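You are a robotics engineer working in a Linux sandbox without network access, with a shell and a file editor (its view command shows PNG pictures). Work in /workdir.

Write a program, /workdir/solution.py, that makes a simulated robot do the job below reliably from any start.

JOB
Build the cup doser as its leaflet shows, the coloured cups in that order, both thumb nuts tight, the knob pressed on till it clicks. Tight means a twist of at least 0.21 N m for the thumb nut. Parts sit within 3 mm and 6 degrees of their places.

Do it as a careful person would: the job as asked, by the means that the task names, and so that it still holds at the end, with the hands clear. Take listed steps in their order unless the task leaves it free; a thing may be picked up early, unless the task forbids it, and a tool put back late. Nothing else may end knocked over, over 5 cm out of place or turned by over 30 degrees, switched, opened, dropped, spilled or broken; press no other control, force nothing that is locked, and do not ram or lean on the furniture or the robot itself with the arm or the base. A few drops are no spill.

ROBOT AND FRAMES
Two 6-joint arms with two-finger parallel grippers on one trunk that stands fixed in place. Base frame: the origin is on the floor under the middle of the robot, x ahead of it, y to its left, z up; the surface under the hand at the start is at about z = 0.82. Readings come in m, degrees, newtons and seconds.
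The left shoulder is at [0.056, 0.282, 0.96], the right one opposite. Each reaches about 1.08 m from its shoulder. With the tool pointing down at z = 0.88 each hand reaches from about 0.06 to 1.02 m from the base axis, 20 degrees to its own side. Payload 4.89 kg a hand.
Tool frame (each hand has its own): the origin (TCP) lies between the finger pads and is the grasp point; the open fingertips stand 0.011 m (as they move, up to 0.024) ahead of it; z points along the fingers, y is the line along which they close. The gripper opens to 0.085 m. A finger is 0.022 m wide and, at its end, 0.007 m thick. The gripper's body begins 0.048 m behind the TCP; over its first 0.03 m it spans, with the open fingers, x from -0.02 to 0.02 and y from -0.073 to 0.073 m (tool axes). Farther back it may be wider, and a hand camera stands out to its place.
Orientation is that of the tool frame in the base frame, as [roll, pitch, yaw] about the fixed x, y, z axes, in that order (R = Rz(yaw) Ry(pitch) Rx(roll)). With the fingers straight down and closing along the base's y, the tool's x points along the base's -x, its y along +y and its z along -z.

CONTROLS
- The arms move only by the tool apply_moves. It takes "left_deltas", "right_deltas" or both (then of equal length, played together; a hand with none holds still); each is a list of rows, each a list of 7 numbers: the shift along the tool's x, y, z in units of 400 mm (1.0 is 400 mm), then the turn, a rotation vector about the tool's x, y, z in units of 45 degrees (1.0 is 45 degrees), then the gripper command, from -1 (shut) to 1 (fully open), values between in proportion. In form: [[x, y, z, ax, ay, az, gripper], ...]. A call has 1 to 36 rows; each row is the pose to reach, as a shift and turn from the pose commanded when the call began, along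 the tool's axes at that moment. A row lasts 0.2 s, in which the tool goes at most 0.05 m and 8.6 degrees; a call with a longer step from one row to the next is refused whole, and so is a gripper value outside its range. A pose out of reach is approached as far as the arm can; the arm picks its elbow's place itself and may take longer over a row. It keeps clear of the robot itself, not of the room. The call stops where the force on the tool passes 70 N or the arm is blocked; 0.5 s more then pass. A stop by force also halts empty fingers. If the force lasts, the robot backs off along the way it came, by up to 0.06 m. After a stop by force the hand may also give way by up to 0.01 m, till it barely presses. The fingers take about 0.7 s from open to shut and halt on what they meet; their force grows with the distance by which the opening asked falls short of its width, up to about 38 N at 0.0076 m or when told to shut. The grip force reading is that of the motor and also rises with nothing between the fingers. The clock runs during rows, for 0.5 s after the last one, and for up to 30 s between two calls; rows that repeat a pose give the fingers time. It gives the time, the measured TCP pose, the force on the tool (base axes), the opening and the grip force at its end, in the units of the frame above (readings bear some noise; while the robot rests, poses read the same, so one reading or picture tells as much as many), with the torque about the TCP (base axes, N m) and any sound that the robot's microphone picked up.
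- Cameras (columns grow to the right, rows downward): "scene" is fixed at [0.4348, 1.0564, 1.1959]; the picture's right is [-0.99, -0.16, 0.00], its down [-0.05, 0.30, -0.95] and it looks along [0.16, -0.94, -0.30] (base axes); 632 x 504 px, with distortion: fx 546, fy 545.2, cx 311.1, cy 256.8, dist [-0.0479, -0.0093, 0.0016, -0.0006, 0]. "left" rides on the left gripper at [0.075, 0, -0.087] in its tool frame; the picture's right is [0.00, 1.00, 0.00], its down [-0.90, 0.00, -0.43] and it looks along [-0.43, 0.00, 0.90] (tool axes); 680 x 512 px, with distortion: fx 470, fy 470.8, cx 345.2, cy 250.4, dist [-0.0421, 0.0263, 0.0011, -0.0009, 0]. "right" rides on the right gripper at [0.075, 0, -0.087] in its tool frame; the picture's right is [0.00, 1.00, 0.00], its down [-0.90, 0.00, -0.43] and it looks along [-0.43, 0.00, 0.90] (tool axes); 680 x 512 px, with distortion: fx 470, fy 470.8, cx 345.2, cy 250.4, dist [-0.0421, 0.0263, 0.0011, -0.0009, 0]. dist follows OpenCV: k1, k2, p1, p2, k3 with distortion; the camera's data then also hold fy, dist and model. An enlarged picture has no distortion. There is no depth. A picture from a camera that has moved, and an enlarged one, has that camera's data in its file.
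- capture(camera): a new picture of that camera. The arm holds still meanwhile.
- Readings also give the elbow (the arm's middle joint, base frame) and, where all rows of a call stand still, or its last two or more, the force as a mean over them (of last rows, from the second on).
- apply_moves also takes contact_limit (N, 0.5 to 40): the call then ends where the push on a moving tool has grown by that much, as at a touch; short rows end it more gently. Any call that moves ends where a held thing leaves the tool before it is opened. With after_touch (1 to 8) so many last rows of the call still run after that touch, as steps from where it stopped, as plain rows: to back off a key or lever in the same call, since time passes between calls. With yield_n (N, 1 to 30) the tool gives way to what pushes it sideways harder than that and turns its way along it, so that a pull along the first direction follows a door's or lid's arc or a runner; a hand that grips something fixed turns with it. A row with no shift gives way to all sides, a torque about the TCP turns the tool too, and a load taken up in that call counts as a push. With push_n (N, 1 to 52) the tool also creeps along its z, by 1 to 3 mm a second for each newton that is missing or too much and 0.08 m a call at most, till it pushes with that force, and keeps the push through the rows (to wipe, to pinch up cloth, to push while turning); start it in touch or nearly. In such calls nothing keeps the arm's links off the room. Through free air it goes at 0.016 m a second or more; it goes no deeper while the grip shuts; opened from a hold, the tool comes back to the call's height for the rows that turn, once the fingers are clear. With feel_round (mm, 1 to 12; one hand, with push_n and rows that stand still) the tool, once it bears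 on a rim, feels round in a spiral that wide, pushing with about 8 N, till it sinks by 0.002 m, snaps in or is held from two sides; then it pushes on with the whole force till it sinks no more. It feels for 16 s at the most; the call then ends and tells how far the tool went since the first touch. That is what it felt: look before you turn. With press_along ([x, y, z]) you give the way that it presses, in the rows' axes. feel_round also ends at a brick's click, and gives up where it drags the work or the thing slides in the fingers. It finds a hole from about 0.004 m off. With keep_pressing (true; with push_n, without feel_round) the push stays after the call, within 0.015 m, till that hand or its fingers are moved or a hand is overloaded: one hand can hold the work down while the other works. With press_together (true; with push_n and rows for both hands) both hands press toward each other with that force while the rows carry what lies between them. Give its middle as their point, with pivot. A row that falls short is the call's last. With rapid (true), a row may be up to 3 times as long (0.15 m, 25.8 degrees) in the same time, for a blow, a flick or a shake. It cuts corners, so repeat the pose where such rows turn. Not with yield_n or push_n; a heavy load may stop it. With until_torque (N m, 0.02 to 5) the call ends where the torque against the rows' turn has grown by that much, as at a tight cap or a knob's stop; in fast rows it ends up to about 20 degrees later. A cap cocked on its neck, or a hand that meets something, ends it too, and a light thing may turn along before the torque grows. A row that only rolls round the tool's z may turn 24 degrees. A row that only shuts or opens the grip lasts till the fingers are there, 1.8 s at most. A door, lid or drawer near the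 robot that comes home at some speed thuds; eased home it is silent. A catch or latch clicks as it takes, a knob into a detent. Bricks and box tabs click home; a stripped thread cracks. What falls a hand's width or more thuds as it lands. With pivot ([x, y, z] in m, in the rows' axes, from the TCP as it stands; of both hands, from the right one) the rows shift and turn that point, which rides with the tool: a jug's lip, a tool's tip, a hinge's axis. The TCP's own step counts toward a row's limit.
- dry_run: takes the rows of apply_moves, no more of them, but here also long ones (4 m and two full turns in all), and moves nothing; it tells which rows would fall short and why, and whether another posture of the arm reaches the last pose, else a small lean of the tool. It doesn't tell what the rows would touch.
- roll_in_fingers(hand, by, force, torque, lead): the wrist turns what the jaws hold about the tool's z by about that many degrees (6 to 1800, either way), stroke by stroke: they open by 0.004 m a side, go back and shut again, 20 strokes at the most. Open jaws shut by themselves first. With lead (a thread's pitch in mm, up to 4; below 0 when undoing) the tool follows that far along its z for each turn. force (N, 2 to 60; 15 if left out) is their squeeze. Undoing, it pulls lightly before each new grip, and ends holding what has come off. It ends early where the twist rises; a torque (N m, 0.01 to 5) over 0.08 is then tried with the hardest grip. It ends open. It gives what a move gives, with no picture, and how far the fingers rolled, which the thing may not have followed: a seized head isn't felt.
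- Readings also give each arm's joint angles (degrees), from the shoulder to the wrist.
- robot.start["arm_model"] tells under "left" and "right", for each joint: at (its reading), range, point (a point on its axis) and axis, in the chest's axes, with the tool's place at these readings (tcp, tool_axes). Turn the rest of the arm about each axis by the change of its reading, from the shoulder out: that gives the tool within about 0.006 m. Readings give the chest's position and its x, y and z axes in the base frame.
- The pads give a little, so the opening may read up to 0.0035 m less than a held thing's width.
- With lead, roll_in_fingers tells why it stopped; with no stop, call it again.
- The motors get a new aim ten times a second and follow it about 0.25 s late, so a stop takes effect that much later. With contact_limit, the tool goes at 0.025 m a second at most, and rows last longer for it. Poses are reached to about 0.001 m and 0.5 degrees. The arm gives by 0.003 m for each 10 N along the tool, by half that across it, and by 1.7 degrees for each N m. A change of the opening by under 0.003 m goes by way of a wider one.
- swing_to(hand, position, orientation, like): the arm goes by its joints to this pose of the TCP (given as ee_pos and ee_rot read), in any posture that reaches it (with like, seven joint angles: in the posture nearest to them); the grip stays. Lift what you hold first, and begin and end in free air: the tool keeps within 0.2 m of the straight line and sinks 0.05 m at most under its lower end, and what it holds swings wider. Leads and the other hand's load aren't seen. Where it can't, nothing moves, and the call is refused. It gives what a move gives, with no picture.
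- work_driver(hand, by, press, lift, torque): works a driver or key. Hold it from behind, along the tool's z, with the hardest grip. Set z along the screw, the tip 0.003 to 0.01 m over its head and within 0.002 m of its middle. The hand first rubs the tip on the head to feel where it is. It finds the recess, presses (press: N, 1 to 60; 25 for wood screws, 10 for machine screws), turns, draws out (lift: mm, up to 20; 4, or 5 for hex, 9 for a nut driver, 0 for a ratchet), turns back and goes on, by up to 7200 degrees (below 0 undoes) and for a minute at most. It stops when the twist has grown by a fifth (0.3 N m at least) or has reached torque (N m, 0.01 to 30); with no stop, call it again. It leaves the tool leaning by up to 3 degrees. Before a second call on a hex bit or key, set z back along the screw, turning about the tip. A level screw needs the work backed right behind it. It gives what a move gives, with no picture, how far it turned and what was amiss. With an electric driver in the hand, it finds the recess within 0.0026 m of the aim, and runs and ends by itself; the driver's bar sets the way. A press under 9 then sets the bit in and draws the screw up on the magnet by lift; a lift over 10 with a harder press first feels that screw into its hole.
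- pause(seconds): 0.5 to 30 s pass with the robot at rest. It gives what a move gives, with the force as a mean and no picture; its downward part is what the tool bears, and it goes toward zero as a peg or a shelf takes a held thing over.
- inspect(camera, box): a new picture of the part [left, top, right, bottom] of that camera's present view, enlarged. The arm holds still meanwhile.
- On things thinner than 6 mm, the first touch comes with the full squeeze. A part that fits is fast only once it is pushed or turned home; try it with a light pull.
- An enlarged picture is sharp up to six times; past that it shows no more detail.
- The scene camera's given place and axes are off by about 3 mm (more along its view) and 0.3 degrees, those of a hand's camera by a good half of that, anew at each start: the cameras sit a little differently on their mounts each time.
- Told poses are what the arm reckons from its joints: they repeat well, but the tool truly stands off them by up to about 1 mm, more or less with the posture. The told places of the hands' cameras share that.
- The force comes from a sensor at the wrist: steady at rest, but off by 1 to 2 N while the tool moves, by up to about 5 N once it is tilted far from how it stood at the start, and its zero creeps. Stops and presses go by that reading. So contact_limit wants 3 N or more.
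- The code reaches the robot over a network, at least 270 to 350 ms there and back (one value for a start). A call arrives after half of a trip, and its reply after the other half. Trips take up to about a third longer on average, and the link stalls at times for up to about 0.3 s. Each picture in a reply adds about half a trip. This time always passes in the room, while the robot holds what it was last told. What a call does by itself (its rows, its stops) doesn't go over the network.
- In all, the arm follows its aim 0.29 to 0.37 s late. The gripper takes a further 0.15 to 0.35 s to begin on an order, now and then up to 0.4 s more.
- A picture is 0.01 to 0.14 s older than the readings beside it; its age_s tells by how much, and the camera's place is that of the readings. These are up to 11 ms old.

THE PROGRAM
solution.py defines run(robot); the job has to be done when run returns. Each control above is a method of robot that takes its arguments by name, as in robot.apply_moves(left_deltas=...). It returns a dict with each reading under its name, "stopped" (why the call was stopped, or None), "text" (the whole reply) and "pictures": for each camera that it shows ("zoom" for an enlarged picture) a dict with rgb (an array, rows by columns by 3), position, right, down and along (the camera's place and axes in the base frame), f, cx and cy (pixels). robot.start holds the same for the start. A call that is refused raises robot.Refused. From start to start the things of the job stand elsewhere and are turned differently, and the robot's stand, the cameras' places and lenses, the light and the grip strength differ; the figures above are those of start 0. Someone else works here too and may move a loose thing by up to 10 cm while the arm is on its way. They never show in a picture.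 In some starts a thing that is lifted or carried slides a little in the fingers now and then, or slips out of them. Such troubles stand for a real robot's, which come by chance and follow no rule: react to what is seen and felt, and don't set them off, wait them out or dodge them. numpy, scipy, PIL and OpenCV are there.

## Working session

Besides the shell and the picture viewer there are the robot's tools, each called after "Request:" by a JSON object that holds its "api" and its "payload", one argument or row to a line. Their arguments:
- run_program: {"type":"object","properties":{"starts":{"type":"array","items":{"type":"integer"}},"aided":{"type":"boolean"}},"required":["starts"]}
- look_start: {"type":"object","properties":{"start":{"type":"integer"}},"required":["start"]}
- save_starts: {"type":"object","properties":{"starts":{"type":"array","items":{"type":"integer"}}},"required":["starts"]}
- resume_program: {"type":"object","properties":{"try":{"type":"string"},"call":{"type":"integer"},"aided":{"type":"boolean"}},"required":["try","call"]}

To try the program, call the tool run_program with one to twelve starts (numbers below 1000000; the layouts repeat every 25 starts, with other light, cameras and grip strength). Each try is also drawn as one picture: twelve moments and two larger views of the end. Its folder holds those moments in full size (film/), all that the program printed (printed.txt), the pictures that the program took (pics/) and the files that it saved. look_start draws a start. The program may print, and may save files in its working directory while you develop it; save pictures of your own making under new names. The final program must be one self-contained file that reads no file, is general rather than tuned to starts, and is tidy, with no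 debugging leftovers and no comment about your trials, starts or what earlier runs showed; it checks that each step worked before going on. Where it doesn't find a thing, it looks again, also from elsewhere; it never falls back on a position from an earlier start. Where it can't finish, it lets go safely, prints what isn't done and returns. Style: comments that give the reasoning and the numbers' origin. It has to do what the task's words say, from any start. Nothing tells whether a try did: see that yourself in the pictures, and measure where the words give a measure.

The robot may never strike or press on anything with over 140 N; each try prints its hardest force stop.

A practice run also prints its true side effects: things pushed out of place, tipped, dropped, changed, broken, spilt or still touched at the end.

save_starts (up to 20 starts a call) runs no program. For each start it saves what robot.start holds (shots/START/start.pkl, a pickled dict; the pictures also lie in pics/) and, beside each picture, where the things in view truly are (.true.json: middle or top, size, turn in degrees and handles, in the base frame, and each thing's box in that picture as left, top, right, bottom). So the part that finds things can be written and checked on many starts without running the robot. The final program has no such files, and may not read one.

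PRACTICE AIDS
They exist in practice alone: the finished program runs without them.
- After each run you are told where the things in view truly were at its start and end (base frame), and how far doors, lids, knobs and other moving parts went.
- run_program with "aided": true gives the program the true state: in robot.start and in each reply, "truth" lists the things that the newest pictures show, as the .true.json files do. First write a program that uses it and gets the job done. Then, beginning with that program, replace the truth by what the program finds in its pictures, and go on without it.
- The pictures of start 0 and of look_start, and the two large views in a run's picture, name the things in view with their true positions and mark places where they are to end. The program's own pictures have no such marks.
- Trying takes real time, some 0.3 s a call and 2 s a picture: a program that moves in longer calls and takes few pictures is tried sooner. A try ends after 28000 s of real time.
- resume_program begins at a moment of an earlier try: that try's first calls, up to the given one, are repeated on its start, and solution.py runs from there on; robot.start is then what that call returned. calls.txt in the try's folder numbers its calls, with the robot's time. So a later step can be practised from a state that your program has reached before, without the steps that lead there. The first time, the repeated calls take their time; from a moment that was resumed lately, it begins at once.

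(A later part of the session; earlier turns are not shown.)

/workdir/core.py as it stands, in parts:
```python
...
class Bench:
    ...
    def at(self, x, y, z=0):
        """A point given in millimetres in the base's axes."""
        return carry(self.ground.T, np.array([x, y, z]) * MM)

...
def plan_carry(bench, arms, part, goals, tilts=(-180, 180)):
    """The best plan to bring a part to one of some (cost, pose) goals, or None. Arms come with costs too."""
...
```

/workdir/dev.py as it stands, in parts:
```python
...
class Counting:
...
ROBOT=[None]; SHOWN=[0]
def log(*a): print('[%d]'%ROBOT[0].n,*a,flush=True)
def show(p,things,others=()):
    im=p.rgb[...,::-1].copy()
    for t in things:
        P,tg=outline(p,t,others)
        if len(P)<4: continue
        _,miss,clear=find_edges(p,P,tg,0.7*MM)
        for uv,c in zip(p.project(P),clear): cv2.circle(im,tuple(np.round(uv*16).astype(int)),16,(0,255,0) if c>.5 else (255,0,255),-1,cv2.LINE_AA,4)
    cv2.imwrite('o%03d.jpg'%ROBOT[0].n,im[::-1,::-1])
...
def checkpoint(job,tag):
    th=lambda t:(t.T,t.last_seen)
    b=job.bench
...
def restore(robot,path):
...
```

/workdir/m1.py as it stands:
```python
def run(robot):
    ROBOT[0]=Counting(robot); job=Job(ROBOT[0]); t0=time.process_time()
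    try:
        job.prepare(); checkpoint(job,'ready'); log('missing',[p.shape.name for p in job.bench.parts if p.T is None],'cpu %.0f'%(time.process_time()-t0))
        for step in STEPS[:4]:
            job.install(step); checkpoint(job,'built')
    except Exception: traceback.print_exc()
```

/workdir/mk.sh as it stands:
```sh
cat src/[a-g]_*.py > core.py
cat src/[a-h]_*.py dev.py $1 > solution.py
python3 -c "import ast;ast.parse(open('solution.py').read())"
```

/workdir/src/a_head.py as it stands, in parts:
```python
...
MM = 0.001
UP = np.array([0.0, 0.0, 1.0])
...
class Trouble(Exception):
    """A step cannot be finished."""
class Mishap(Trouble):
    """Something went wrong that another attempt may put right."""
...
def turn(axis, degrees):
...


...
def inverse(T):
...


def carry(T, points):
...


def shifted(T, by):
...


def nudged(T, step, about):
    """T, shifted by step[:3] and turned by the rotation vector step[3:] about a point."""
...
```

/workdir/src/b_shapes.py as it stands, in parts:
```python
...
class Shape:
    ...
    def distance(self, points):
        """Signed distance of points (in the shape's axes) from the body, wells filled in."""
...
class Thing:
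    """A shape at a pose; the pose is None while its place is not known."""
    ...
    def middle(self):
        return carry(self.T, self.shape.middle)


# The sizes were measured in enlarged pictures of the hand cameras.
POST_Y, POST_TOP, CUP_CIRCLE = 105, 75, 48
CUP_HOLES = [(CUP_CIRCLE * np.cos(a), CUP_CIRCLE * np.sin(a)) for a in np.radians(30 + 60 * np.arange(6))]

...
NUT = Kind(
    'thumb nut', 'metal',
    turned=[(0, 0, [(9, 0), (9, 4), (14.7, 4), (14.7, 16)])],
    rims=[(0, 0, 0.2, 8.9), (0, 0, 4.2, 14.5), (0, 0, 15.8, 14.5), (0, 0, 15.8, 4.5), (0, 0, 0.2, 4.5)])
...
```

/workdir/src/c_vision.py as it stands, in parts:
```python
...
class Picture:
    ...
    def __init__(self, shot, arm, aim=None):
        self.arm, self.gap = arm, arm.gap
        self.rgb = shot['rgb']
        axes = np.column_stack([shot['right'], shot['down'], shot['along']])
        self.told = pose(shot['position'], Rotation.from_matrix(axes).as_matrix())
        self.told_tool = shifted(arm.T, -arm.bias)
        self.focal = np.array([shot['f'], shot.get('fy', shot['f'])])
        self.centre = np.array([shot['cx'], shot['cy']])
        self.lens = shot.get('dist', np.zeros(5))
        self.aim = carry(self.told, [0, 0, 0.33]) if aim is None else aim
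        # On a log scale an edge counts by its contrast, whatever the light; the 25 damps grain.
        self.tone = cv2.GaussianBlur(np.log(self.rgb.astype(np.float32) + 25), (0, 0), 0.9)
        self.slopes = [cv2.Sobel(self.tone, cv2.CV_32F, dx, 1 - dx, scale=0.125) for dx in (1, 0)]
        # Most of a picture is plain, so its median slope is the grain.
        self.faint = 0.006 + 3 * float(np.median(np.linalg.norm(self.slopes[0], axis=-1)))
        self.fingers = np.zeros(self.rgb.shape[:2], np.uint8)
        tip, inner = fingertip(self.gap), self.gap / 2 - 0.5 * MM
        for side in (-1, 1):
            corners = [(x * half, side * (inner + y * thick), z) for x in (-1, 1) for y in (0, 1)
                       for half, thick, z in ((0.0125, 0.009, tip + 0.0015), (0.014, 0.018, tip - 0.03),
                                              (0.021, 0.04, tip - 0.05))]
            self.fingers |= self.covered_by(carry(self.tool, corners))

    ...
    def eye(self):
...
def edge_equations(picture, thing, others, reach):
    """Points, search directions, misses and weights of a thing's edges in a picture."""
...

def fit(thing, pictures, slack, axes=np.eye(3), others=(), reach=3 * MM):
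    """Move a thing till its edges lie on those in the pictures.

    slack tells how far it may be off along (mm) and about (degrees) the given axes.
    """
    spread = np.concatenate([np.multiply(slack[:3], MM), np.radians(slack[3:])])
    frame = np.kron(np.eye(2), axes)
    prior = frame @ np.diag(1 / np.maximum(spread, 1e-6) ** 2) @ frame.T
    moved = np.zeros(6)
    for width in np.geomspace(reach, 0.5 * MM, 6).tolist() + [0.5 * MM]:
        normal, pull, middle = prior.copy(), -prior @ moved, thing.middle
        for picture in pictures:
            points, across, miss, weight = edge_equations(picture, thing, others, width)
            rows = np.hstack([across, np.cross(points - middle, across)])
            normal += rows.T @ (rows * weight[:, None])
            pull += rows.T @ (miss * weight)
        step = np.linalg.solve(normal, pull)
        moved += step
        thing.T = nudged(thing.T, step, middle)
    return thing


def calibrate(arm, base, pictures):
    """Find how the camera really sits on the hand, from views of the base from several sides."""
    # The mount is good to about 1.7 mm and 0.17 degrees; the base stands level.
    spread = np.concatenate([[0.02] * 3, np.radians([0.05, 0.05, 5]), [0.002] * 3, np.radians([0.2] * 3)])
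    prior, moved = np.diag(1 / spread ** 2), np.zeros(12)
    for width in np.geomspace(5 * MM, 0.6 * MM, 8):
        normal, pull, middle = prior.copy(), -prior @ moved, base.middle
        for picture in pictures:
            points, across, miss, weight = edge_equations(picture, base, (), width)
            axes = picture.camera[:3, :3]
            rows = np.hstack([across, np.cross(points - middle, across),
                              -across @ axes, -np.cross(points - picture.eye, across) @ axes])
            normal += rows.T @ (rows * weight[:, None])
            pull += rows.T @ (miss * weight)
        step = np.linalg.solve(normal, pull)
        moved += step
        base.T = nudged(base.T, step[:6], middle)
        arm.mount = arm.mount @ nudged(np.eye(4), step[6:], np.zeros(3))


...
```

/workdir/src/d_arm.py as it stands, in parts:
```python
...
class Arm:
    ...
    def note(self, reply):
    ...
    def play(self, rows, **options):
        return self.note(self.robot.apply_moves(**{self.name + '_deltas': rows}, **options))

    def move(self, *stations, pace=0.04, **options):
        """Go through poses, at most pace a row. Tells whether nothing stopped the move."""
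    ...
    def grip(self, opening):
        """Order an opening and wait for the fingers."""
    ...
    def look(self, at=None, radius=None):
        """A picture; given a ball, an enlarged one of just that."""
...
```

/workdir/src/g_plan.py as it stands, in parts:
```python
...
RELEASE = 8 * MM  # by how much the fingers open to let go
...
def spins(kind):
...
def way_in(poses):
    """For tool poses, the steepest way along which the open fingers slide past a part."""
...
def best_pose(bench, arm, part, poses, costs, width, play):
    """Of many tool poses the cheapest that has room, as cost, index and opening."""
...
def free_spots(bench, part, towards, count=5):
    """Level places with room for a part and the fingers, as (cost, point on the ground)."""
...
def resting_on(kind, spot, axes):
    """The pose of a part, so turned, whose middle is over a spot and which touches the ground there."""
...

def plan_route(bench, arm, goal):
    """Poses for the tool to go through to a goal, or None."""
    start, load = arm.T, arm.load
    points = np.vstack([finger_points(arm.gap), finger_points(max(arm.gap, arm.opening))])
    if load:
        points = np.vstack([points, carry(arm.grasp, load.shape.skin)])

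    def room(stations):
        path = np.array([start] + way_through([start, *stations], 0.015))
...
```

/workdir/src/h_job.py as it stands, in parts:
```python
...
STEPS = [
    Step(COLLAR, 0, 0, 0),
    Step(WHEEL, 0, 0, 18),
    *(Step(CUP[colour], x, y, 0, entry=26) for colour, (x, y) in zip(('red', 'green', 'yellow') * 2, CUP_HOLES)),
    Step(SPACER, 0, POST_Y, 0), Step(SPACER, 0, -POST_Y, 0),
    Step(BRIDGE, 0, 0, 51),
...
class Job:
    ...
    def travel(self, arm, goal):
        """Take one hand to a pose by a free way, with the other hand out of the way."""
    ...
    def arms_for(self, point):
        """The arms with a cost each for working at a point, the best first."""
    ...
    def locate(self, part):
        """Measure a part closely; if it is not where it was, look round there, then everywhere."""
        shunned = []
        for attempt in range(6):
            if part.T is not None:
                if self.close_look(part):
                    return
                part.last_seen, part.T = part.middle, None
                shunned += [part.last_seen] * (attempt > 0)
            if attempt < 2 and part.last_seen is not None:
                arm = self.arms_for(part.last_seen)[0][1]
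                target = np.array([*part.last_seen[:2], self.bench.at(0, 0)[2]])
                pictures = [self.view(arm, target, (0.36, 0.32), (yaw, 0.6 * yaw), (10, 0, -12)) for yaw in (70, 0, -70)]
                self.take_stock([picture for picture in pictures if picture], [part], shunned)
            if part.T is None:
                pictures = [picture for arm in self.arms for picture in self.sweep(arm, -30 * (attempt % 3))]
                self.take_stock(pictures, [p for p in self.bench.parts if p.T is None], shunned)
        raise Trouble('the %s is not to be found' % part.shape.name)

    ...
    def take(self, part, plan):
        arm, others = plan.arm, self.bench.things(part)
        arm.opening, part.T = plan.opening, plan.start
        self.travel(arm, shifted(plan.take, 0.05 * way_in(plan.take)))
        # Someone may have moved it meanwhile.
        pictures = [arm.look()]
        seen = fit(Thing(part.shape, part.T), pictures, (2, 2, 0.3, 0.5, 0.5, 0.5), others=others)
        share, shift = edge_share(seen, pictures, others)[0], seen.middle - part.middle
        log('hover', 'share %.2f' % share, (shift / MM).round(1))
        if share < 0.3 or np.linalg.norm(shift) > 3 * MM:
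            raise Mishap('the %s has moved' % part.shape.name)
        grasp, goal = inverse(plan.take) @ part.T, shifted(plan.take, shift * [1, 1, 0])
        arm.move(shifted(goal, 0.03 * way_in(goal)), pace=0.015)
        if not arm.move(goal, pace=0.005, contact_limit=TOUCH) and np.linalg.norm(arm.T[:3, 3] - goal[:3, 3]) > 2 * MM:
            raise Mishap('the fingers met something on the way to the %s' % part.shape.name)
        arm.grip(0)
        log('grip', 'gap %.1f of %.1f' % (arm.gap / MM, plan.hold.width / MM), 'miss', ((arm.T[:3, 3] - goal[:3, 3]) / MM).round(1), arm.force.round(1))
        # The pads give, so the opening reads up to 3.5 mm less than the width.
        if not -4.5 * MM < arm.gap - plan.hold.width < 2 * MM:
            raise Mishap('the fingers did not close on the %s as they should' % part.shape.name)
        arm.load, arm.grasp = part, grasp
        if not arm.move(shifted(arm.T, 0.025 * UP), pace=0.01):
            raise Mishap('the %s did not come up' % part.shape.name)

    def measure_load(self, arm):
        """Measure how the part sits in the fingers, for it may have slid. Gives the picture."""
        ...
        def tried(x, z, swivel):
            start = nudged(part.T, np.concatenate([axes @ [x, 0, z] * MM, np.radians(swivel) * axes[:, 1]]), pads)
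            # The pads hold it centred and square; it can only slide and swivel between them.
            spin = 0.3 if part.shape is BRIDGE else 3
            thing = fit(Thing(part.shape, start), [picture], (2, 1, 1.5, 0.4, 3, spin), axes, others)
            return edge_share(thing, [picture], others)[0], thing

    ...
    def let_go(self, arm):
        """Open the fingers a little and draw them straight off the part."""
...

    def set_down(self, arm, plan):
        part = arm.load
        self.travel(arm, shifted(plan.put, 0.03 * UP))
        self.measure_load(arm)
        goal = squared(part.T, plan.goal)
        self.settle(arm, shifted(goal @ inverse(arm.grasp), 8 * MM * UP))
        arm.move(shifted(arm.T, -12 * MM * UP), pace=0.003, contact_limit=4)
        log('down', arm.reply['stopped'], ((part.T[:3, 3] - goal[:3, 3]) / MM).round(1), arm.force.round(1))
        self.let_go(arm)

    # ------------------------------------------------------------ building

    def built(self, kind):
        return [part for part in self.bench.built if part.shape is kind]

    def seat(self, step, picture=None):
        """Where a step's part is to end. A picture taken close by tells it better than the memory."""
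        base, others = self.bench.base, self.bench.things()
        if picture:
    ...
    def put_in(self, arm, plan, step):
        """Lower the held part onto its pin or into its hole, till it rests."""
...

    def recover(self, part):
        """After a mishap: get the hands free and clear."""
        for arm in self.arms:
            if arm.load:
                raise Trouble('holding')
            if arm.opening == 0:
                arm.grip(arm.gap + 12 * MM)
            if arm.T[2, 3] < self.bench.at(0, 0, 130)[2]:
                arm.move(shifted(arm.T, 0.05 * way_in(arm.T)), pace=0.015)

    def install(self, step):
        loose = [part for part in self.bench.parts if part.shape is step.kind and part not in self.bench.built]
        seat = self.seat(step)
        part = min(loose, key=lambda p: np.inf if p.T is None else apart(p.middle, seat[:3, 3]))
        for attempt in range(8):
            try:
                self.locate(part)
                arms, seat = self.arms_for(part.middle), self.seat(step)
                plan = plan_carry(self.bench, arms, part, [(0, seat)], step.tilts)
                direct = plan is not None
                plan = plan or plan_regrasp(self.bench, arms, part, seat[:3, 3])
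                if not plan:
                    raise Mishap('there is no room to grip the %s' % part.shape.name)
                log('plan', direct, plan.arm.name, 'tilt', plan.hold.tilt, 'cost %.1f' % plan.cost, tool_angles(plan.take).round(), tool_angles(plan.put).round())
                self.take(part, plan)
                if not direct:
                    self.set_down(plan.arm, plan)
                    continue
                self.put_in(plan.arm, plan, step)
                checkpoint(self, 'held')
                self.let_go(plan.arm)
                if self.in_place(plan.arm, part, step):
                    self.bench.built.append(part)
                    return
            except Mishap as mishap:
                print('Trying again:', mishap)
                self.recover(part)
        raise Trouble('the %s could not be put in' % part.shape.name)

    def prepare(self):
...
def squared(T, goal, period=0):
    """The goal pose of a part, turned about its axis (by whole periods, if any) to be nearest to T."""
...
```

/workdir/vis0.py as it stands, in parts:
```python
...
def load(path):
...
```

View /workdir/v/m.png

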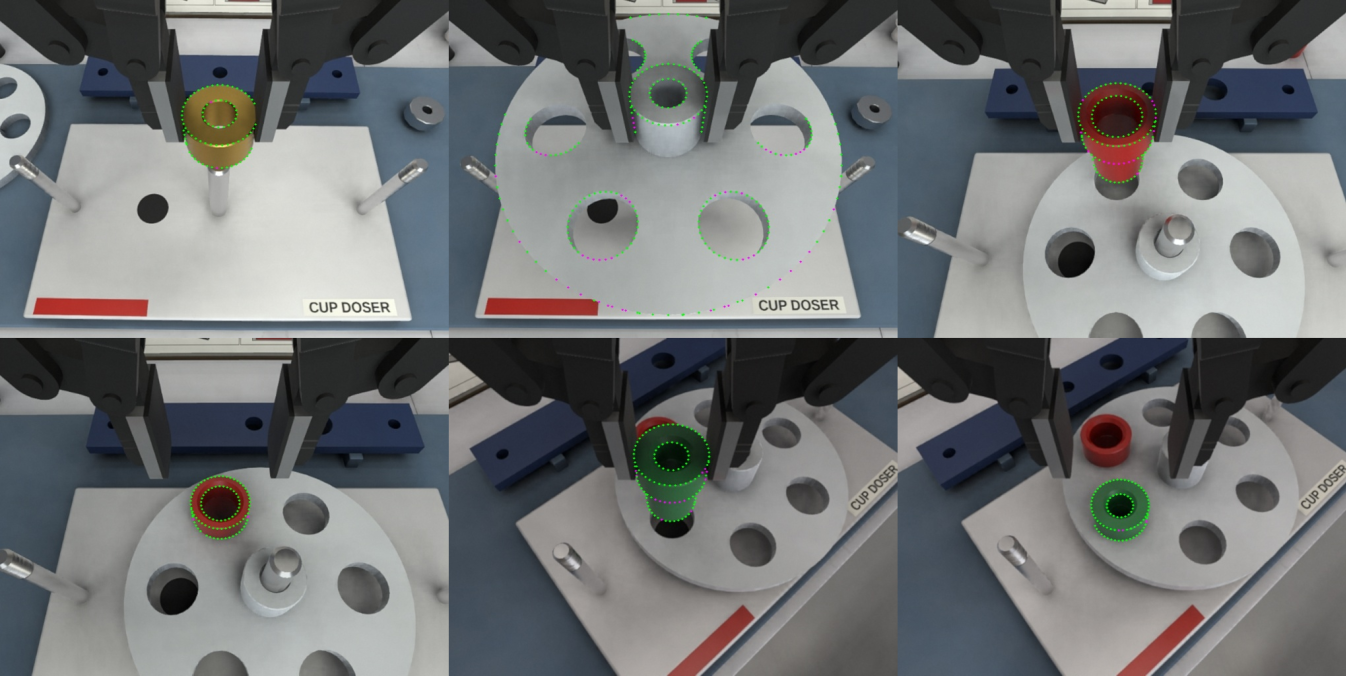

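```bash
cd /workdir && cat > m2.py <<'E'
def run(robot):
    job=restore(robot,'/workdir/runs/008_start5/c122.pkl')
    try:
        for step in STEPS[4:11]:
            job.install(step); checkpoint(job,'built')
        step=STEPS[11]
        part=[p for p in job.bench.parts if p.shape is NUT][0]; job.locate(part)
        plan=plan_carry(job.bench,job.arms_for(part.middle),part,[(0,job.seat(step))],step.tilts)
        job.take(part,plan); job.put_in(plan.arm,plan,step); checkpoint(job,'nut'); print(plan.arm.reply['text'])
    except Exception: traceback.print_exc()
E
sh mk.sh m2.py
```

```text
(no output)
```

Request:
{"api": "resume_program", "payload": {
  "try": "008_start5",
  "call": 122
}}

```text
start 5: the program ran to its end; ended at 312 s after 11 calls; force stops 0; side effects: none; picture: runs/009_start5/film.png
truly, at the start (base frame, m): brass collar middle [0.637, 0.381, 0.839], turned -72.0 degrees; cup wheel middle [0.746, 0.315, 0.845], turned -90.0 degrees; green dose cup middle [0.642, -0.339, 0.85], turned -131.0 degrees; yellow dose cup middle [0.787, -0.262, 0.85], turned 125.0 degrees; red dose cup middle [0.864, 0.172, 0.84], turned 77.0 degrees; green dose cup middle [0.714, -0.161, 0.85], turned -133.0 degrees; yellow dose cup middle [0.729, -0.24, 0.85], turned 53.0 degrees; red dose cup middle [0.87, -0.047, 0.84], turned -12.0 degrees; blue bridge middle [0.796, 0.09, 0.846], turned -90.0 degrees; feed throat middle [0.878, -0.168, 0.852], turned -71.0 degrees; black spacer middle [0.849, 0.329, 0.846], turned 163.0 degrees; black spacer middle [0.846, 0.407, 0.846], turned -151.0 degrees; thumb nut middle [0.66, -0.168, 0.838], turned 104.0 degrees; thumb nut middle [0.761, -0.09, 0.838], turned -81.0 degrees; spindle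 knob middle [0.604, 0.289, 0.841], turned -149.0 degrees; doser base middle [0.67, 0.09, 0.875], turned -90.0 degrees
truly, at the end (base frame, m): brass collar middle [0.67, 0.089, 0.855], turned -71.0 degrees; cup wheel middle [0.67, 0.09, 0.879], turned -90.0 degrees; green dose cup middle [0.642, -0.339, 0.85], turned -131.0 degrees; yellow dose cup middle [0.787, -0.262, 0.85], turned 125.0 degrees; red dose cup middle [0.712, 0.114, 0.866], turned 79.0 degrees; green dose cup middle [0.669, 0.139, 0.866], turned -176.0 degrees; yellow dose cup middle [0.729, -0.242, 0.85], turned 48.0 degrees; red dose cup middle [0.87, -0.047, 0.84], turned -12.0 degrees; blue bridge middle [0.796, 0.09, 0.846], turned -90.0 degrees; feed throat middle [0.878, -0.168, 0.852], turned -71.0 degrees; black spacer middle [0.849, 0.329, 0.846], turned 163.0 degrees; black spacer middle [0.846, 0.407, 0.846], turned -151.0 degrees; thumb nut middle [0.66, -0.168, 0.838], turned 104.0 degrees; thumb nut middle [0.761, -0.09, 0.838], turned -81.0 degrees; spindle knob middle [0.604, 0.289, 0.841], turned -149.0 degrees; doser kit board middle [0.708, 0.09, 0.835], turned -90.0 degrees
[126] close yellow cup score 0.92 lean 0 [ 0.7288 -0.2397  0.8517]
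[126] plan True right tilt 0 cost 3.9 [-0. -0. -0.] [ 0. -0.  0.]
[128] hover share 0.90 [0.1 0.2 0. ]
[131] grip gap 31.3 of 31.0 miss [ 0.5 -0.3  0.8] [0.3 0.  0.9]
Trying again: the right hand was stopped: stopped in row 1 (right hand): the held thing left the tool; the commanded pose is now the measured one
Traceback (most recent call last):
  File "solution.py", line 1503, in install
    self.put_in(plan.arm, plan, step)
    ~~~~~~~~~~~^^^^^^^^^^^^^^^^^^^^^^
  File "solution.py", line 1451, in put_in
    self.travel(arm, shifted(plan.put, (rise + 0.022) * UP))
    ~~~~~~~~~~~^^^^^^^^^^^^^^^^^^^^^^^^^^^^^^^^^^^^^^^^^^^^^
  File "solution.py", line 1224, in travel
    self.drive(arm, goal)
    ~~~~~~~~~~^^^^^^^^^^^
  File "solution.py", line 1231, in drive
    raise Mishap('the %s hand was stopped: %s' % (arm.name, arm.reply['stopped']))
<run_path>.Mishap: the right hand was stopped: stopped in row 1 (right hand): the held thing left the tool; the commanded pose is now the measured one

During handling of the above exception, another exception occurred:

Traceback (most recent call last):
  File "solution.py", line 1568, in run
    job.install(step); checkpoint(job,'built')
    ~~~~~~~~~~~^^^^^^
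  File "solution.py", line 1511, in install
    self.recover(part)
    ~~~~~~~~~~~~^^^^^^
  File "solution.py", line 1479, in recover
    raise Trouble('holding')
<run_path>.Trouble: holding
```

```bash
cd /workdir && python3 - <<'E'
s=open('src/d_arm.py').read()
s=s.replace("""        return self.note(self.robot.apply_moves(**{self.name + '_deltas': rows}, **options))
""","""        reply = self.note(self.robot.apply_moves(**{self.name + '_deltas': rows}, **options))
        if self.load and ('left the tool' in str(reply['stopped']) or self.gap < 8 * MM):
            part, self.load = self.load, None
            part.lose()
            raise Mishap('the %s slipped out of the fingers' % part.shape.name)
        return reply
""")
open('src/d_arm.py','w').write(s)
s=open('src/b_shapes.py').read()
s=s.replace("""        return carry(self.T, self.shape.middle)

""","""        return carry(self.T, self.shape.middle)

    def lose(self):
        self.last_seen, self.T = self.middle, None

""")
open('src/b_shapes.py','w').write(s)
s=open('src/g_plan.py').read()
s=s.replace('''def plan_route(''','''def plan_set_aside(bench, arm):
    """The pose in which to set the held part down as it is held: upright if that can be done. Or None."""
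    part = arm.load
    goals = [(cost + penalty, resting_on(part.shape, spot, turn('z', yaw) @ turn('y', angle)) @ spin)
             for cost, spot in free_spots(bench, part, part.middle)
             for penalty, angle, yaws in ((0, 0, [0]), (5, part.shape.lying, range(0, 360, 30)))
             for yaw in yaws for spin in spins(part.shape)]
    if not goals:
        return None
    costs, poses = (np.array(column) for column in zip(*goals))
    index = best_pose(bench, arm, part, poses @ inverse(arm.grasp), costs, arm.gap, ((RELEASE, 0),))[1]
    return None if index is None else poses[index]


def plan_route(''')
open('src/g_plan.py','w').write(s)
s=open('src/h_job.py').read()
s=s.replace("                part.last_seen, part.T = part.middle, None\n","                part.lose()\n")
a=s.index("    def set_down"); b=s.index("    # ------------------------------------------------------------ building")
s=s[:a]+'''    def set_down(self, arm, goal):
        part = arm.load
        self.travel(arm, shifted(goal @ inverse(arm.grasp), 0.03 * UP))
        self.measure_load(arm)
        goal = squared(part.T, goal)
        arm.move(shifted(goal @ inverse(arm.grasp), 8 * MM * UP), pace=0.01)
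        arm.move(shifted(arm.T, -12 * MM * UP), pace=0.003, contact_limit=4)
        log('down', arm.reply['stopped'], ((part.T[:3, 3] - goal[:3, 3]) / MM).round(1), arm.force.round(1))
        self.let_go(arm)

'''+s[b:]
s=s.replace("self.set_down(plan.arm, plan)","self.set_down(plan.arm, plan.goal)")
a=s.index("    def recover"); b=s.index("    def install")
s=s[:a]+'''    def recover(self):
        """After a mishap: get the hands free and clear."""
        for arm in self.arms:
            if arm.load:
                arm.move(shifted(arm.T, max(self.bench.at(0, 0, 100)[2] - arm.load.T[2, 3], 0) * UP), pace=0.01)
                goal = plan_set_aside(self.bench, arm)
                if goal is None:
                    raise Trouble('there is no room to set the %s down' % arm.load.shape.name)
                self.set_down(arm, goal)
            if arm.opening == 0 and arm.gap > 8 * MM:
                arm.grip(arm.gap + 2 * MM + RELEASE)
            if arm.T[2, 3] < self.bench.at(0, 0, 130)[2]:
                arm.move(shifted(arm.T, 0.05 * way_in(arm.T)), pace=0.015)

'''+s[b:]
s=s.replace("""            try:
                self.locate(part)
""","""            try:
                if attempt:
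                    self.recover()
                self.locate(part)
""").replace("""                print('Trying again:', mishap)
                self.recover(part)
""","""                print('Trying again:', mishap)
""")
open('src/h_job.py','w').write(s)
E
sed -i 's/traceback.print_exc()/print(traceback.format_exc()[-900:])/' m1.py m2.py; sh mk.sh m2.py
```

```text
(no output)
```

Request:
{"api": "resume_program", "payload": {
  "try": "008_start5",
  "call": 122
}}

```text
start 5: the program ran to its end; ended at 599 s after 141 calls; force stops 0; side effects: none; picture: runs/010_start5/film.png
truly, at the start (base frame, m): brass collar middle [0.637, 0.381, 0.839], turned -72.0 degrees; cup wheel middle [0.746, 0.315, 0.845], turned -90.0 degrees; green dose cup middle [0.642, -0.339, 0.85], turned -131.0 degrees; yellow dose cup middle [0.787, -0.262, 0.85], turned 125.0 degrees; red dose cup middle [0.864, 0.172, 0.84], turned 77.0 degrees; green dose cup middle [0.714, -0.161, 0.85], turned -133.0 degrees; yellow dose cup middle [0.729, -0.24, 0.85], turned 53.0 degrees; red dose cup middle [0.87, -0.047, 0.84], turned -12.0 degrees; blue bridge middle [0.796, 0.09, 0.846], turned -90.0 degrees; feed throat middle [0.878, -0.168, 0.852], turned -71.0 degrees; black spacer middle [0.849, 0.329, 0.846], turned 163.0 degrees; black spacer middle [0.846, 0.407, 0.846], turned -151.0 degrees; thumb nut middle [0.66, -0.168, 0.838], turned 104.0 degrees; thumb nut middle [0.761, -0.09, 0.838], turned -81.0 degrees; spindle knob middle [0.604, 0.289, 0.841], turned -149.0 degrees; doser base middle [0.67, 0.09, 0.875], turned -90.0 degrees
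truly, at the end (base frame, m): cup wheel middle [0.67, 0.09, 0.879], turned -90.0 degrees; green dose cup middle [0.669, 0.043, 0.866], turned -170.0 degrees; yellow dose cup middle [0.711, 0.066, 0.866], turned 129.0 degrees; red dose cup middle [0.712, 0.114, 0.866], turned 78.0 degrees; green dose cup middle [0.67, 0.139, 0.866], turned -176.0 degrees; yellow dose cup middle [0.628, 0.115, 0.866], turned 58.0 degrees; red dose cup middle [0.628, 0.067, 0.866], turned -11.0 degrees; blue bridge middle [0.671, 0.09, 0.901], turned -90.0 degrees; feed throat middle [0.878, -0.168, 0.852], turned -71.0 degrees; black spacer middle [0.67, 0.195, 0.871], turned 157.0 degrees; black spacer middle [0.67, -0.015, 0.871], turned -147.0 degrees; thumb nut middle [0.66, -0.168, 0.838], turned 104.0 degrees; thumb nut middle [0.692, -0.089, 0.838], turned -82.0 degrees; spindle knob middle [0.604, 0.289, 0.841], turned -149.0 degrees; doser kit board middle [0.708, 0.09, 0.835], turned -90.0 degrees; doser base middle [0.67, 0.09, 0.875], turned -90.0 degrees
 share 0.92 [-0.1  0.3 -1.6] lean 0.2 heading -37.8
[183] close yellow cup score 0.92 lean 0 [ 0.7871 -0.2618  0.8514]
[183] plan True right tilt 0 cost 4.3 [-4. -0. -0.] [-0. -0.  0.]
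[185] hover share 0.87 [-0.1  0.5  0. ]
[188] grip gap 30.9 of 31.0 miss [0.4 0.1 0.8] [-0.5  0.5  1. ]
[191] in hand share 0.85 [-0.3 -0.7  1.5] [-0.2  1.   0.2]
[191] base [ 0.37 -0.04 -0.32] 0.78 165
[191] wheel [ 0.28  0.65 18.06] -0.51 0.81 126
[193] lowered None [0.3 0.1 0.4] [-0.1 -0.3  3.8]
[196] check yellow cup share 0.90 [ 0.2 -0.1 -0.5] lean 0.6 heading 3.6
[201] close spacer score 0.93 lean 0 [0.8488 0.3298 0.8469]
[201] plan True left tilt 0 cost 3.0 [ 5. -0. -0.] [ 0. -0. -0.]
[203] hover share 0.89 [ 0.1 -0.1 -0.1]
[206] grip gap 20.1 of 20.0 miss [ 0.  -0.6 -0.1] [-0.5  0.3  0.2]
[209] in hand share 0.91 [-1.7 -0.3  1.9] [ 0.1  1.2 -0.1]
[209] base [0.29 0.14 0.13] 0.58 202
[213] lowered None [ 1.2  0.3 -1.5] [ 2.4 -1.9  1. ]
[216] check spacer share 0.90 [ 0.6  0.5 -0.5] lean 0.5 heading -4.4
[220] close spacer score 0.92 lean 0 [0.8456 0.4076 0.847 ]
[220] plan True left tilt 0 cost 2.9 [ 1. -0.  0.] [ 0. -0. -0.]
[222] hover share 0.87 [ 0.3  0.3 -0.1]
[225] grip gap 19.7 of 20.0 miss [0.2 0.  0.1] [-0.4  0.1  0.3]
[228] in hand share 0.88 [-1.3  0.1  2.4] [-0.1  1.3  0.1]
[228] base [-0.04 -0.14 -0.03] 0.67 169
[232] lowered None [ 1.   0.9 -1.3] [ 4.3 -0.7  2.3]
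[235] check spacer share 0.89 [ 0.5  0.4 -0.2] lean 0.2 heading -0.6
[239] close bridge score 0.92 lean 0 [0.796  0.0905 0.8468]
[239] plan True left tilt 0 cost 3.4 [-90.  -0.  -0.] [-90.  -0.   0.]
[241] hover share 0.87 [-0.1 -0.3  0. ]
[244] grip gap 42.2 of 42.0 miss [0.5 0.  0.5] [-0.9  1.3  0.5]
[247] in hand share 0.90 [-0.1 -1.   0.2] [ 0.   0.4 -0. ]
[247] base [-0.28 -0.24 -0.02] 0.39 53
[251] lowered None [ 0.8 -0.3  0.2] [-1.3  0.4  3.6]
[254] check bridge share 0.88 [ 0.2 -0.2 -0. ] lean 0.1 heading 0.1
[258] close thumb nut score 0.87 lean 1 [ 0.7615 -0.0896  0.8389]
[260] hover share 0.76 [ 0.2 -0.1 -0. ]
[263] grip gap 0.0 of 29.4 miss [-0.1 -0.2  0.2] [-0.1  0.7  0.3]
Traceback (most recent call last):
  File "solution.py", line 1599, in run
    job.take(part,plan); job.put_in(plan.arm,plan,step); checkpoint(job,'nut'); print(plan.arm.reply['text'])
    ~~~~~~~~^^^^^^^^^^^
  File "solution.py", line 1400, in take
    raise Mishap('the fingers did not close on the %s as they should' % part.shape.name)
<run_path>.Mishap: the fingers did not close on the thumb nut as they should
```

```bash
cd /workdir && python3 - <<'E'
s=open('src/c_vision.py').read()
s=s.replace("""        # On a log scale an edge counts by its contrast, whatever the light; the 25 damps grain.
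        self.tone = cv2.GaussianBlur(np.log(self.rgb.astype(np.float32) + 25), (0, 0), 0.9)
        self.slopes = [cv2.Sobel(self.tone, cv2.CV_32F, dx, 1 - dx, scale=0.125) for dx in (1, 0)]
""","""        # An edge is to count by its contrast, whatever the light; the 25 damps grain in the dark.
        smooth = cv2.GaussianBlur(self.rgb.astype(np.float32) + 25, (0, 0), 0.9)
        self.tone = np.log(smooth)
        # The slopes of the logarithm peak on an edge's dark side, so these are divided by its bright side instead.
        bright = cv2.blur(cv2.dilate(smooth, None, iterations=4), (3, 3))
        self.slopes = [cv2.Sobel(smooth, cv2.CV_32F, dx, 1 - dx, scale=0.125) / bright for dx in (1, 0)]
""")
open('src/c_vision.py','w').write(s)
E
cat > m2.py <<'E'
def run(robot):
    job=restore(robot,'/workdir/runs/010_start5/c254.pkl')
    try:
        step=STEPS[11]
        part=[p for p in job.bench.parts if p.shape is NUT][0]
        for k in range(3):
            try:
                job.recover(); job.locate(part)
                plan=plan_carry(job.bench,job.arms_for(part.middle),part,[(0,job.seat(step))],step.tilts)
                job.take(part,plan); job.put_in(plan.arm,plan,step); checkpoint(job,'nut'); print(plan.arm.reply['text']); break
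            except Mishap as m: print(m)
    except Exception: print(traceback.format_exc()[-900:])
E
sh mk.sh m2.py; head -3 runs/010_start5/calls.txt; tail -3 runs/010_start5/calls.txt; head -22 runs/010_start5/printed.txt
```

```text
1 3.2 s apply_moves
2 5.3 s apply_moves
3 5.6 s capture
261 594.0 s apply_moves
262 596.5 s apply_moves
263 598.8 s apply_moves
[126] close yellow cup score 0.91 lean 0 [ 0.7289 -0.2398  0.8515]
[126] plan True right tilt 0 cost 4.0 [-5. -0. -0.] [ 0. -0.  0.]
[128] hover share 0.87 [0.3 0.1 0.1]
[131] grip gap 30.9 of 31.0 miss [ 0.6  0.3 -0.4] [0.2 0.1 1. ]
[134] in hand share 0.86 [-0.3 -0.5  1.2] [-0.1  1.1  0.1]
[134] base [ 0.23  0.1  -0.08] 0.64 184
[134] wheel [ 0.58  0.42 18.23] 0.19 0.88 169
[138] lowered None [ 0.4  0.2 -0.6] [0.3 0.2 2.6]
[141] check yellow cup share 0.92 [ 0.1 -0.2 -0.6] lean 0.3 heading 4.5
[145] close red cup score 0.87 lean 0 [ 0.8701 -0.0467  0.8414]
[145] plan True right tilt 0 cost 4.7 [ 0. -0.  0.] [ 0. -0.  0.]
[147] hover share 0.87 [ 0.6  0.1 -0.1]
[150] grip gap 30.9 of 31.0 miss [ 0.4 -0.4  0.3] [-0.4  1.   1.3]
[153] in hand share 0.89 [ 0.1 -0.7  1.6] [-0.1  0.9  0.1]
[153] base [ 0.32  0.24 -0.35] 0.67 171
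[153] wheel [ 0.68  0.56 18.  ] 0.09 0.90 158
[157] lowered None [-0.3  0.4 -0.3] [-1.2  0.1  5.3]
[160] check red cup share 0.97 [-0.1  0.4 -0.9] lean 0.2 heading -0.1
[164] close green cup score 0.89 lean 1 [ 0.6423 -0.3387  0.8508]
[164] plan True right tilt 0 cost 3.9 [-2. -1. -0.] [-40.  -0.   0.]
[166] hover share 0.80 [ 0.1 -0.1 -0. ]
[169] grip gap 30.9 of 31.0 miss [0.4 0.1 0.9] [-0.1  0.1  0. ]
```

Request:
{"api": "resume_program", "payload": {
  "try": "010_start5",
  "call": 254
}}

```text
start 5: the program ran to its end; ended at 668 s after 38 calls; force stops 0; side effects: cd nut1 is still touched; picture: runs/011_start5/film.png
truly, at the start (base frame, m): brass collar middle [0.637, 0.381, 0.839], turned -72.0 degrees; cup wheel middle [0.746, 0.315, 0.845], turned -90.0 degrees; green dose cup middle [0.642, -0.339, 0.85], turned -131.0 degrees; yellow dose cup middle [0.787, -0.262, 0.85], turned 125.0 degrees; red dose cup middle [0.864, 0.172, 0.84], turned 77.0 degrees; green dose cup middle [0.714, -0.161, 0.85], turned -133.0 degrees; yellow dose cup middle [0.729, -0.24, 0.85], turned 53.0 degrees; red dose cup middle [0.87, -0.047, 0.84], turned -12.0 degrees; blue bridge middle [0.796, 0.09, 0.846], turned -90.0 degrees; feed throat middle [0.878, -0.168, 0.852], turned -71.0 degrees; black spacer middle [0.849, 0.329, 0.846], turned 163.0 degrees; black spacer middle [0.846, 0.407, 0.846], turned -151.0 degrees; thumb nut middle [0.66, -0.168, 0.838], turned 104.0 degrees; thumb nut middle [0.761, -0.09, 0.838], turned -81.0 degrees; spindle knob middle [0.604, 0.289, 0.841], turned -149.0 degrees; doser base middle [0.67, 0.09, 0.875], turned -90.0 degrees
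truly, at the end (base frame, m): cup wheel middle [0.67, 0.09, 0.879], turned -90.0 degrees; yellow dose cup middle [0.787, -0.262, 0.85], turned 125.0 degrees; red dose cup middle [0.712, 0.114, 0.866], turned 79.0 degrees; green dose cup middle [0.669, 0.139, 0.866], turned -176.0 degrees; yellow dose cup middle [0.683, -0.075, 0.85], turned 82.0 degrees; red dose cup middle [0.87, -0.047, 0.84], turned -12.0 degrees; blue bridge middle [0.796, 0.09, 0.846], turned -90.0 degrees; feed throat middle [0.878, -0.168, 0.852], turned -71.0 degrees; black spacer middle [0.67, 0.195, 0.871], turned 140.0 degrees; black spacer middle [0.67, -0.015, 0.871], turned -147.0 degrees; thumb nut middle [0.66, -0.168, 0.838], turned 104.0 degrees; thumb nut middle [0.668, 0.196, 0.929], turned -72.0 degrees; spindle knob middle [0.604, 0.289, 0.841], turned -149.0 degrees; doser base middle [0.67, 0.09, 0.875], turned -90.0 degrees; doser kit board middle [0.708, 0.09, 0.835], turned -90.0 degrees; doser leaflet middle [1.002, 0.144, 0.955], turned -90.0 degrees
[259] close thumb nut score 0.82 lean 1 [ 0.7613 -0.0896  0.8392]
[261] hover share 0.73 [ 0.4 -0.1 -0.1]
[264] grip gap 0.0 of 29.4 miss [0.5 0.4 0. ] [ 0.3  0.4 -0.1]
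the fingers did not close on the thumb nut as they should
[269] close thumb nut score 0.00 lean 89 [ 0.7649 -0.08    0.8457]
[280] close thumb nut score 0.80 lean 3 [ 0.7118 -0.1373  0.8396]
[282] hover share 0.78 [ 0.3  0.1 -0.1]
[285] grip gap 29.9 of 29.4 miss [ 0.4  0.1 -0.6] [-0.3  0.4  1.3]
[288] in hand share 0.84 [-1.1 -1.   1.4] [-0.1 -0.4 -0. ]
[288] base [ 0.21  0.1  -0.73] 0.55 153
[292] lowered stopped in row 5 (right hand): the force on the tool changed by as much as was asked; the commanded pose now lies on the row's line, as far along as the tool got [ 0.   0.8 14.8] [-0.1 -0.1 -0.2]
clock: 668.1
left_ee_pos: [0.381, 0.5012, 1.178]
left_ee_rot: [-179.9, 0.1, 179.8]
left_ft_force: [0.1, 0.4, -0.2]
left_ft_torque: [-0.03, 0.0, -0.03]
left_finger_gap: 0.0853
left_grasp_force: 0.0
left_joint angles: [-38.2, -25.4, 0.0, 104.1, 78.7, 89.8, -38.4]
left_elbow: [-0.0788, 0.3021, 1.3441]
right_ee_pos: [0.6696, 0.1963, 0.9528]
right_ee_rot: [-179.6, -0.5, -180.0]
right_ft_force: [-0.1, -0.1, -0.2]
right_ft_torque: [0.03, -0.03, 0.01]
right_finger_gap: 0.0286
right_grasp_force: 28.3
right_joint angles: [36.4, 59.9, 0.0, 26.8, 86.1, 90.0, 36.4]
right_elbow: [0.352, -0.196, 1.1731]
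right joints allow a turn about the tool's z of: [130.0, -210.0]
chest position: [0.0003, -0.0001, 0.9602]
chest axes: [[1.0, 0.0, -0.0002], [0.0, 1.0, 0.0], [0.0002, 0.0, 1.0]]
stopped in row 5 (right hand): the force on the tool changed by as much as was asked; the commanded pose now lies on the row's line, as far along as the tool got
```

```bash
cd /workdir && cat > m3.py <<'E'
def tail(r): return ' | '.join(l for l in r['text'].split('\n') if not re.match(r'(left|right)_|chest|clock|(left|right) joints',l))
import re
def hold(job,step):
    part=[p for p in job.bench.parts if p.shape is step.kind and p not in job.bench.built][0]
    for k in range(4):
        try:
            job.recover(); job.locate(part)
            plan=plan_carry(job.bench,job.arms_for(part.middle),part,[(0,job.seat(step))],step.tilts)
            job.take(part,plan); job.put_in(plan.arm,plan,step); checkpoint(job,'x'); return plan.arm,part
        except Mishap as m: print(m)
def run(robot):
    R=ROBOT[0]=Counting(robot); job=Job(R)
    try:
        job.prepare()
        for step in STEPS[8:11]: job.install(step); checkpoint(job,'built')
        arm,part=hold(job,STEPS[11]); arm.load=None; z0=arm.T[2,3]
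        arm.move(shifted(arm.T,-1*MM*UP),pace=0.003)
        for k in range(5):
            r=arm.note(R.roll_in_fingers(hand=arm.name,by=1800 if k else 360,force=15,torque=0.3,lead=1.25))
            log('roll dz %.1f'%((arm.T[2,3]-z0)/MM),arm.force,r[arm.name+'_ft_torque'],arm.gap,r['clock'],tail(r),[k for k in r if not re.match('left|right|chest',k)] if k==0 else '')
            show(arm.look(),[])
    except Exception: print(traceback.format_exc()[-900:])
E
sh mk.sh m3.py
```

```text
(no output)
```

Request:
{"api": "run_program", "payload": {
  "starts": [10]
}}

```text
start 10: the program ran to its end; ended at 244 s after 104 calls; force stops 0; side effects: none; picture: runs/012_start10/film.png
truly, at the start (base frame, m): brass collar middle [0.617, 0.417, 0.839], turned 93.0 degrees; cup wheel middle [0.746, 0.365, 0.845], turned -90.0 degrees; green dose cup middle [0.856, -0.052, 0.84], turned 66.0 degrees; yellow dose cup middle [0.729, -0.266, 0.85], turned 33.0 degrees; red dose cup middle [0.598, -0.032, 0.85], turned -151.0 degrees; green dose cup middle [0.863, 0.132, 0.84], turned 148.0 degrees; yellow dose cup middle [0.753, -0.168, 0.85], turned 112.0 degrees; red dose cup middle [0.847, -0.113, 0.84], turned 149.0 degrees; blue bridge middle [0.796, 0.14, 0.846], turned -90.0 degrees; feed throat middle [0.843, -0.251, 0.852], turned 134.0 degrees; black spacer middle [0.791, 0.485, 0.855], turned -47.0 degrees; black spacer middle [0.665, 0.555, 0.855], turned 80.0 degrees; thumb nut middle [0.728, -0.094, 0.838], turned -121.0 degrees; thumb nut middle [0.652, -0.316, 0.828], turned 118.0 degrees; spindle knob middle [0.601, 0.365, 0.841], turned 109.0 degrees; doser base middle [0.67, 0.14, 0.875], turned -90.0 degrees
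truly, at the end (base frame, m): brass collar middle [0.617, 0.417, 0.839], turned 93.0 degrees; cup wheel middle [0.746, 0.365, 0.845], turned -90.0 degrees; green dose cup middle [0.856, -0.052, 0.84], turned 66.0 degrees; yellow dose cup middle [0.729, -0.266, 0.85], turned 33.0 degrees; red dose cup middle [0.598, -0.032, 0.85], turned -151.0 degrees; green dose cup middle [0.863, 0.132, 0.84], turned 148.0 degrees; yellow dose cup middle [0.753, -0.168, 0.85], turned 112.0 degrees; red dose cup middle [0.847, -0.113, 0.84], turned 149.0 degrees; blue bridge middle [0.67, 0.141, 0.901], turned -90.0 degrees; feed throat middle [0.843, -0.251, 0.852], turned 134.0 degrees; black spacer middle [0.67, 0.245, 0.871], turned -44.0 degrees; black spacer middle [0.67, 0.035, 0.871], turned 84.0 degrees; thumb nut middle [0.728, -0.094, 0.838], turned -121.0 degrees; thumb nut middle [0.652, -0.316, 0.828], turned 118.0 degrees; spindle knob middle [0.601, 0.365, 0.841], turned 109.0 degrees; check scale middle [0.685, -0.63, 0.829], turned -90.0 degrees
truly, parts that move: emergency stop button slides from 0 (shut) to 8 (open) mm: 0 at the start, 0 to 0 on the way, 0 at the end; reset button slides from 0 (shut) to 4 (open) mm: -0 at the start, -0 to -0 on the way, -0 at the end; gauge plunger slides from 0 (shut) to 45 (open) mm: -0 at the start, -0 to -0 on the way, -0 at the end
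[47] close spacer score 0.88 lean 0 [0.7906 0.4846 0.8562]
[47] plan True left tilt 0 cost 2.9 [-2. -0.  0.] [0. 0. 0.]
[49] hover share 0.84 [ 0.2 -0.3  0. ]
[52] grip gap 19.6 of 20.0 miss [-0.5  0.1  0.8] [ 0.4 -0.2  0.4]
[55] in hand share 0.84 [-1.6 -0.5  1.9] [-0.5  1.1  0.5]
[55] base [ 0.11 -0.13  0.11] 0.65 272
[57] lowered None [ 1.   0.  -1.4] [ 4.4 -0.6  2.2]
[60] check spacer share 0.91 [ 0.4 -0.1 -0.1] lean 0.3 heading 1.4
[64] close spacer score 0.91 lean 0 [0.6647 0.5546 0.8564]
[64] plan True left tilt 0 cost 2.5 [-4. -0.  0.] [0. 0. 0.]
[66] hover share 0.93 [-0.1  0.   0. ]
[69] grip gap 19.9 of 20.0 miss [ 0.9 -0.3  0.1] [ 0.2 -1.   0.3]
[72] in hand share 0.89 [-0.3 -0.4  1.6] [-0.5  1.2  0.6]
[72] base [0.01 0.08 0.26] 0.67 244
[76] lowered None [ 0.9 -0.2 -1.3] [ 3.  -0.8  2. ]
[79] check spacer share 0.90 [ 0.5 -0.1  0.4] lean 0.2 heading 3.2
[83] close bridge score 0.84 lean 0 [0.7954 0.1398 0.847 ]
[83] plan True left tilt 0 cost 3.0 [-90.   0.  -0.] [-90.   0.  -0.]
[85] hover share 0.85 [-0. -0.  0.]
[88] grip gap 42.0 of 42.0 miss [ 0.5  0.3 -0.3] [0.2 0.  3.6]
[91] in hand share 0.83 [-0.7 -0.2 -0.5] [ 0.  -0.1  0.1]
[91] base [ 0.06 -0.13 -0.11] 0.47 107
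[95] lowered None [0.1 0.4 0.7] [-0.9 -0.2  4.5]
[98] check bridge share 0.88 [ 0.1  0.8 -0. ] lean 0.0 heading 0.0
[104] close thumb nut score 0.84 lean 2 [ 0.6518 -0.3162  0.8291]
Traceback (most recent call last):
  File "solution.py", line 1609, in run
    arm,part=hold(job,STEPS[11]); arm.load=None; z0=arm.T[2,3]
             ~~~~^^^^^^^^^^^^^^^
  File "solution.py", line 1602, in hold
    job.take(part,plan); job.put_in(plan.arm,plan,step); checkpoint(job,'x'); return plan.arm,part
    ~~~~~~~~^^^^^^^^^^^
  File "solution.py", line 1385, in take
    arm, others = plan.arm, self.bench.things(part)
                  ^^^^^^^^
AttributeError: 'NoneType' object has no attribute 'arm'
```

```bash
cd /workdir && python3 - <<'E'
s=open('src/c_vision.py').read()
a=s.index("def fit("); b=s.index("def calibrate")
s=s[:a]+'''def fit(thing, pictures, slack, axes=np.eye(3), others=(), reach=3 * MM, swell=1e-6):
    """Move a thing till its edges lie on those in the pictures.

    slack tells how far it may be off along (mm) and about (degrees) the given axes, and
    swell by what share it may look larger or smaller than its shape.
    """
    spread = np.concatenate([np.multiply(slack[:3], MM), np.radians(slack[3:]), [swell]])
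    frame = np.eye(7)
    frame[:6, :6] = np.kron(np.eye(2), axes)
    prior = frame @ np.diag(1 / spread ** 2) @ frame.T
    moved = np.zeros(7)
    for width in np.geomspace(reach, 0.5 * MM, 6).tolist() + [0.5 * MM]:
        normal, pull, middle = prior.copy(), -prior @ moved, thing.middle
        for picture in pictures:
            points, across, miss, weight = edge_equations(picture, thing, others, width)
            arms = points - middle
            rows = np.column_stack([across, np.cross(arms, across), (arms * across).sum(axis=1)])
            normal += rows.T @ (rows * weight[:, None])
            pull += rows.T @ (miss * weight)
        step = np.linalg.solve(normal, pull)[:6]
        moved[:6] += step
        thing.T = nudged(thing.T, step, middle)
    return thing


'''+s[b:]
open('src/c_vision.py','w').write(s)
s=open('src/h_job.py').read()
s=s.replace("""            thing = fit(Thing(part.shape, start), [picture], (2, 1, 1.5, 0.4, 3, spin), axes, others)
""","""            # One view cannot tell nearer from larger, so the grip, not the apparent size, has to give the distance.
            thing = fit(Thing(part.shape, start), [picture], (0.6, 1, 1.2, 0.4, 2, spin), axes, others, swell=0.04)
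""")
s=s.replace("""        grasp, goal = inverse(plan.take) @ part.T, shifted(plan.take, shift * [1, 1, 0])
""","""        goal = shifted(plan.take, shift * [1, 1, 0])
""")
s=s.replace("""        arm.load, arm.grasp = part, grasp
""","""        # The pads centre the part, but do not make up for where the hand landed along them.
        arm.load, arm.grasp = part, shifted(inverse(plan.take) @ part.T, (inverse(arm.T) @ goal)[:3, 3] * [1, 0, 1])
""")
open('src/h_job.py','w').write(s)
s=open('m3.py').read()
s=s.replace("part=[p for p in job.bench.parts if p.shape is step.kind and p not in job.bench.built][0]","part=max([p for p in job.bench.parts if p.shape is step.kind and p not in job.bench.built],key=lambda p:p.T[1,3])")
s=s.replace("""    R=ROBOT[0]=Counting(robot); job=Job(R)
""","""    job=restore(robot,'/workdir/runs/012_start10/c098.pkl'); R=ROBOT[0]
""").replace("""        job.prepare()
        for step in STEPS[8:11]: job.install(step); checkpoint(job,'built')
""","")
open('m4.py','w').write(s)
E
sh mk.sh m4.py
```

```text
(no output)
```

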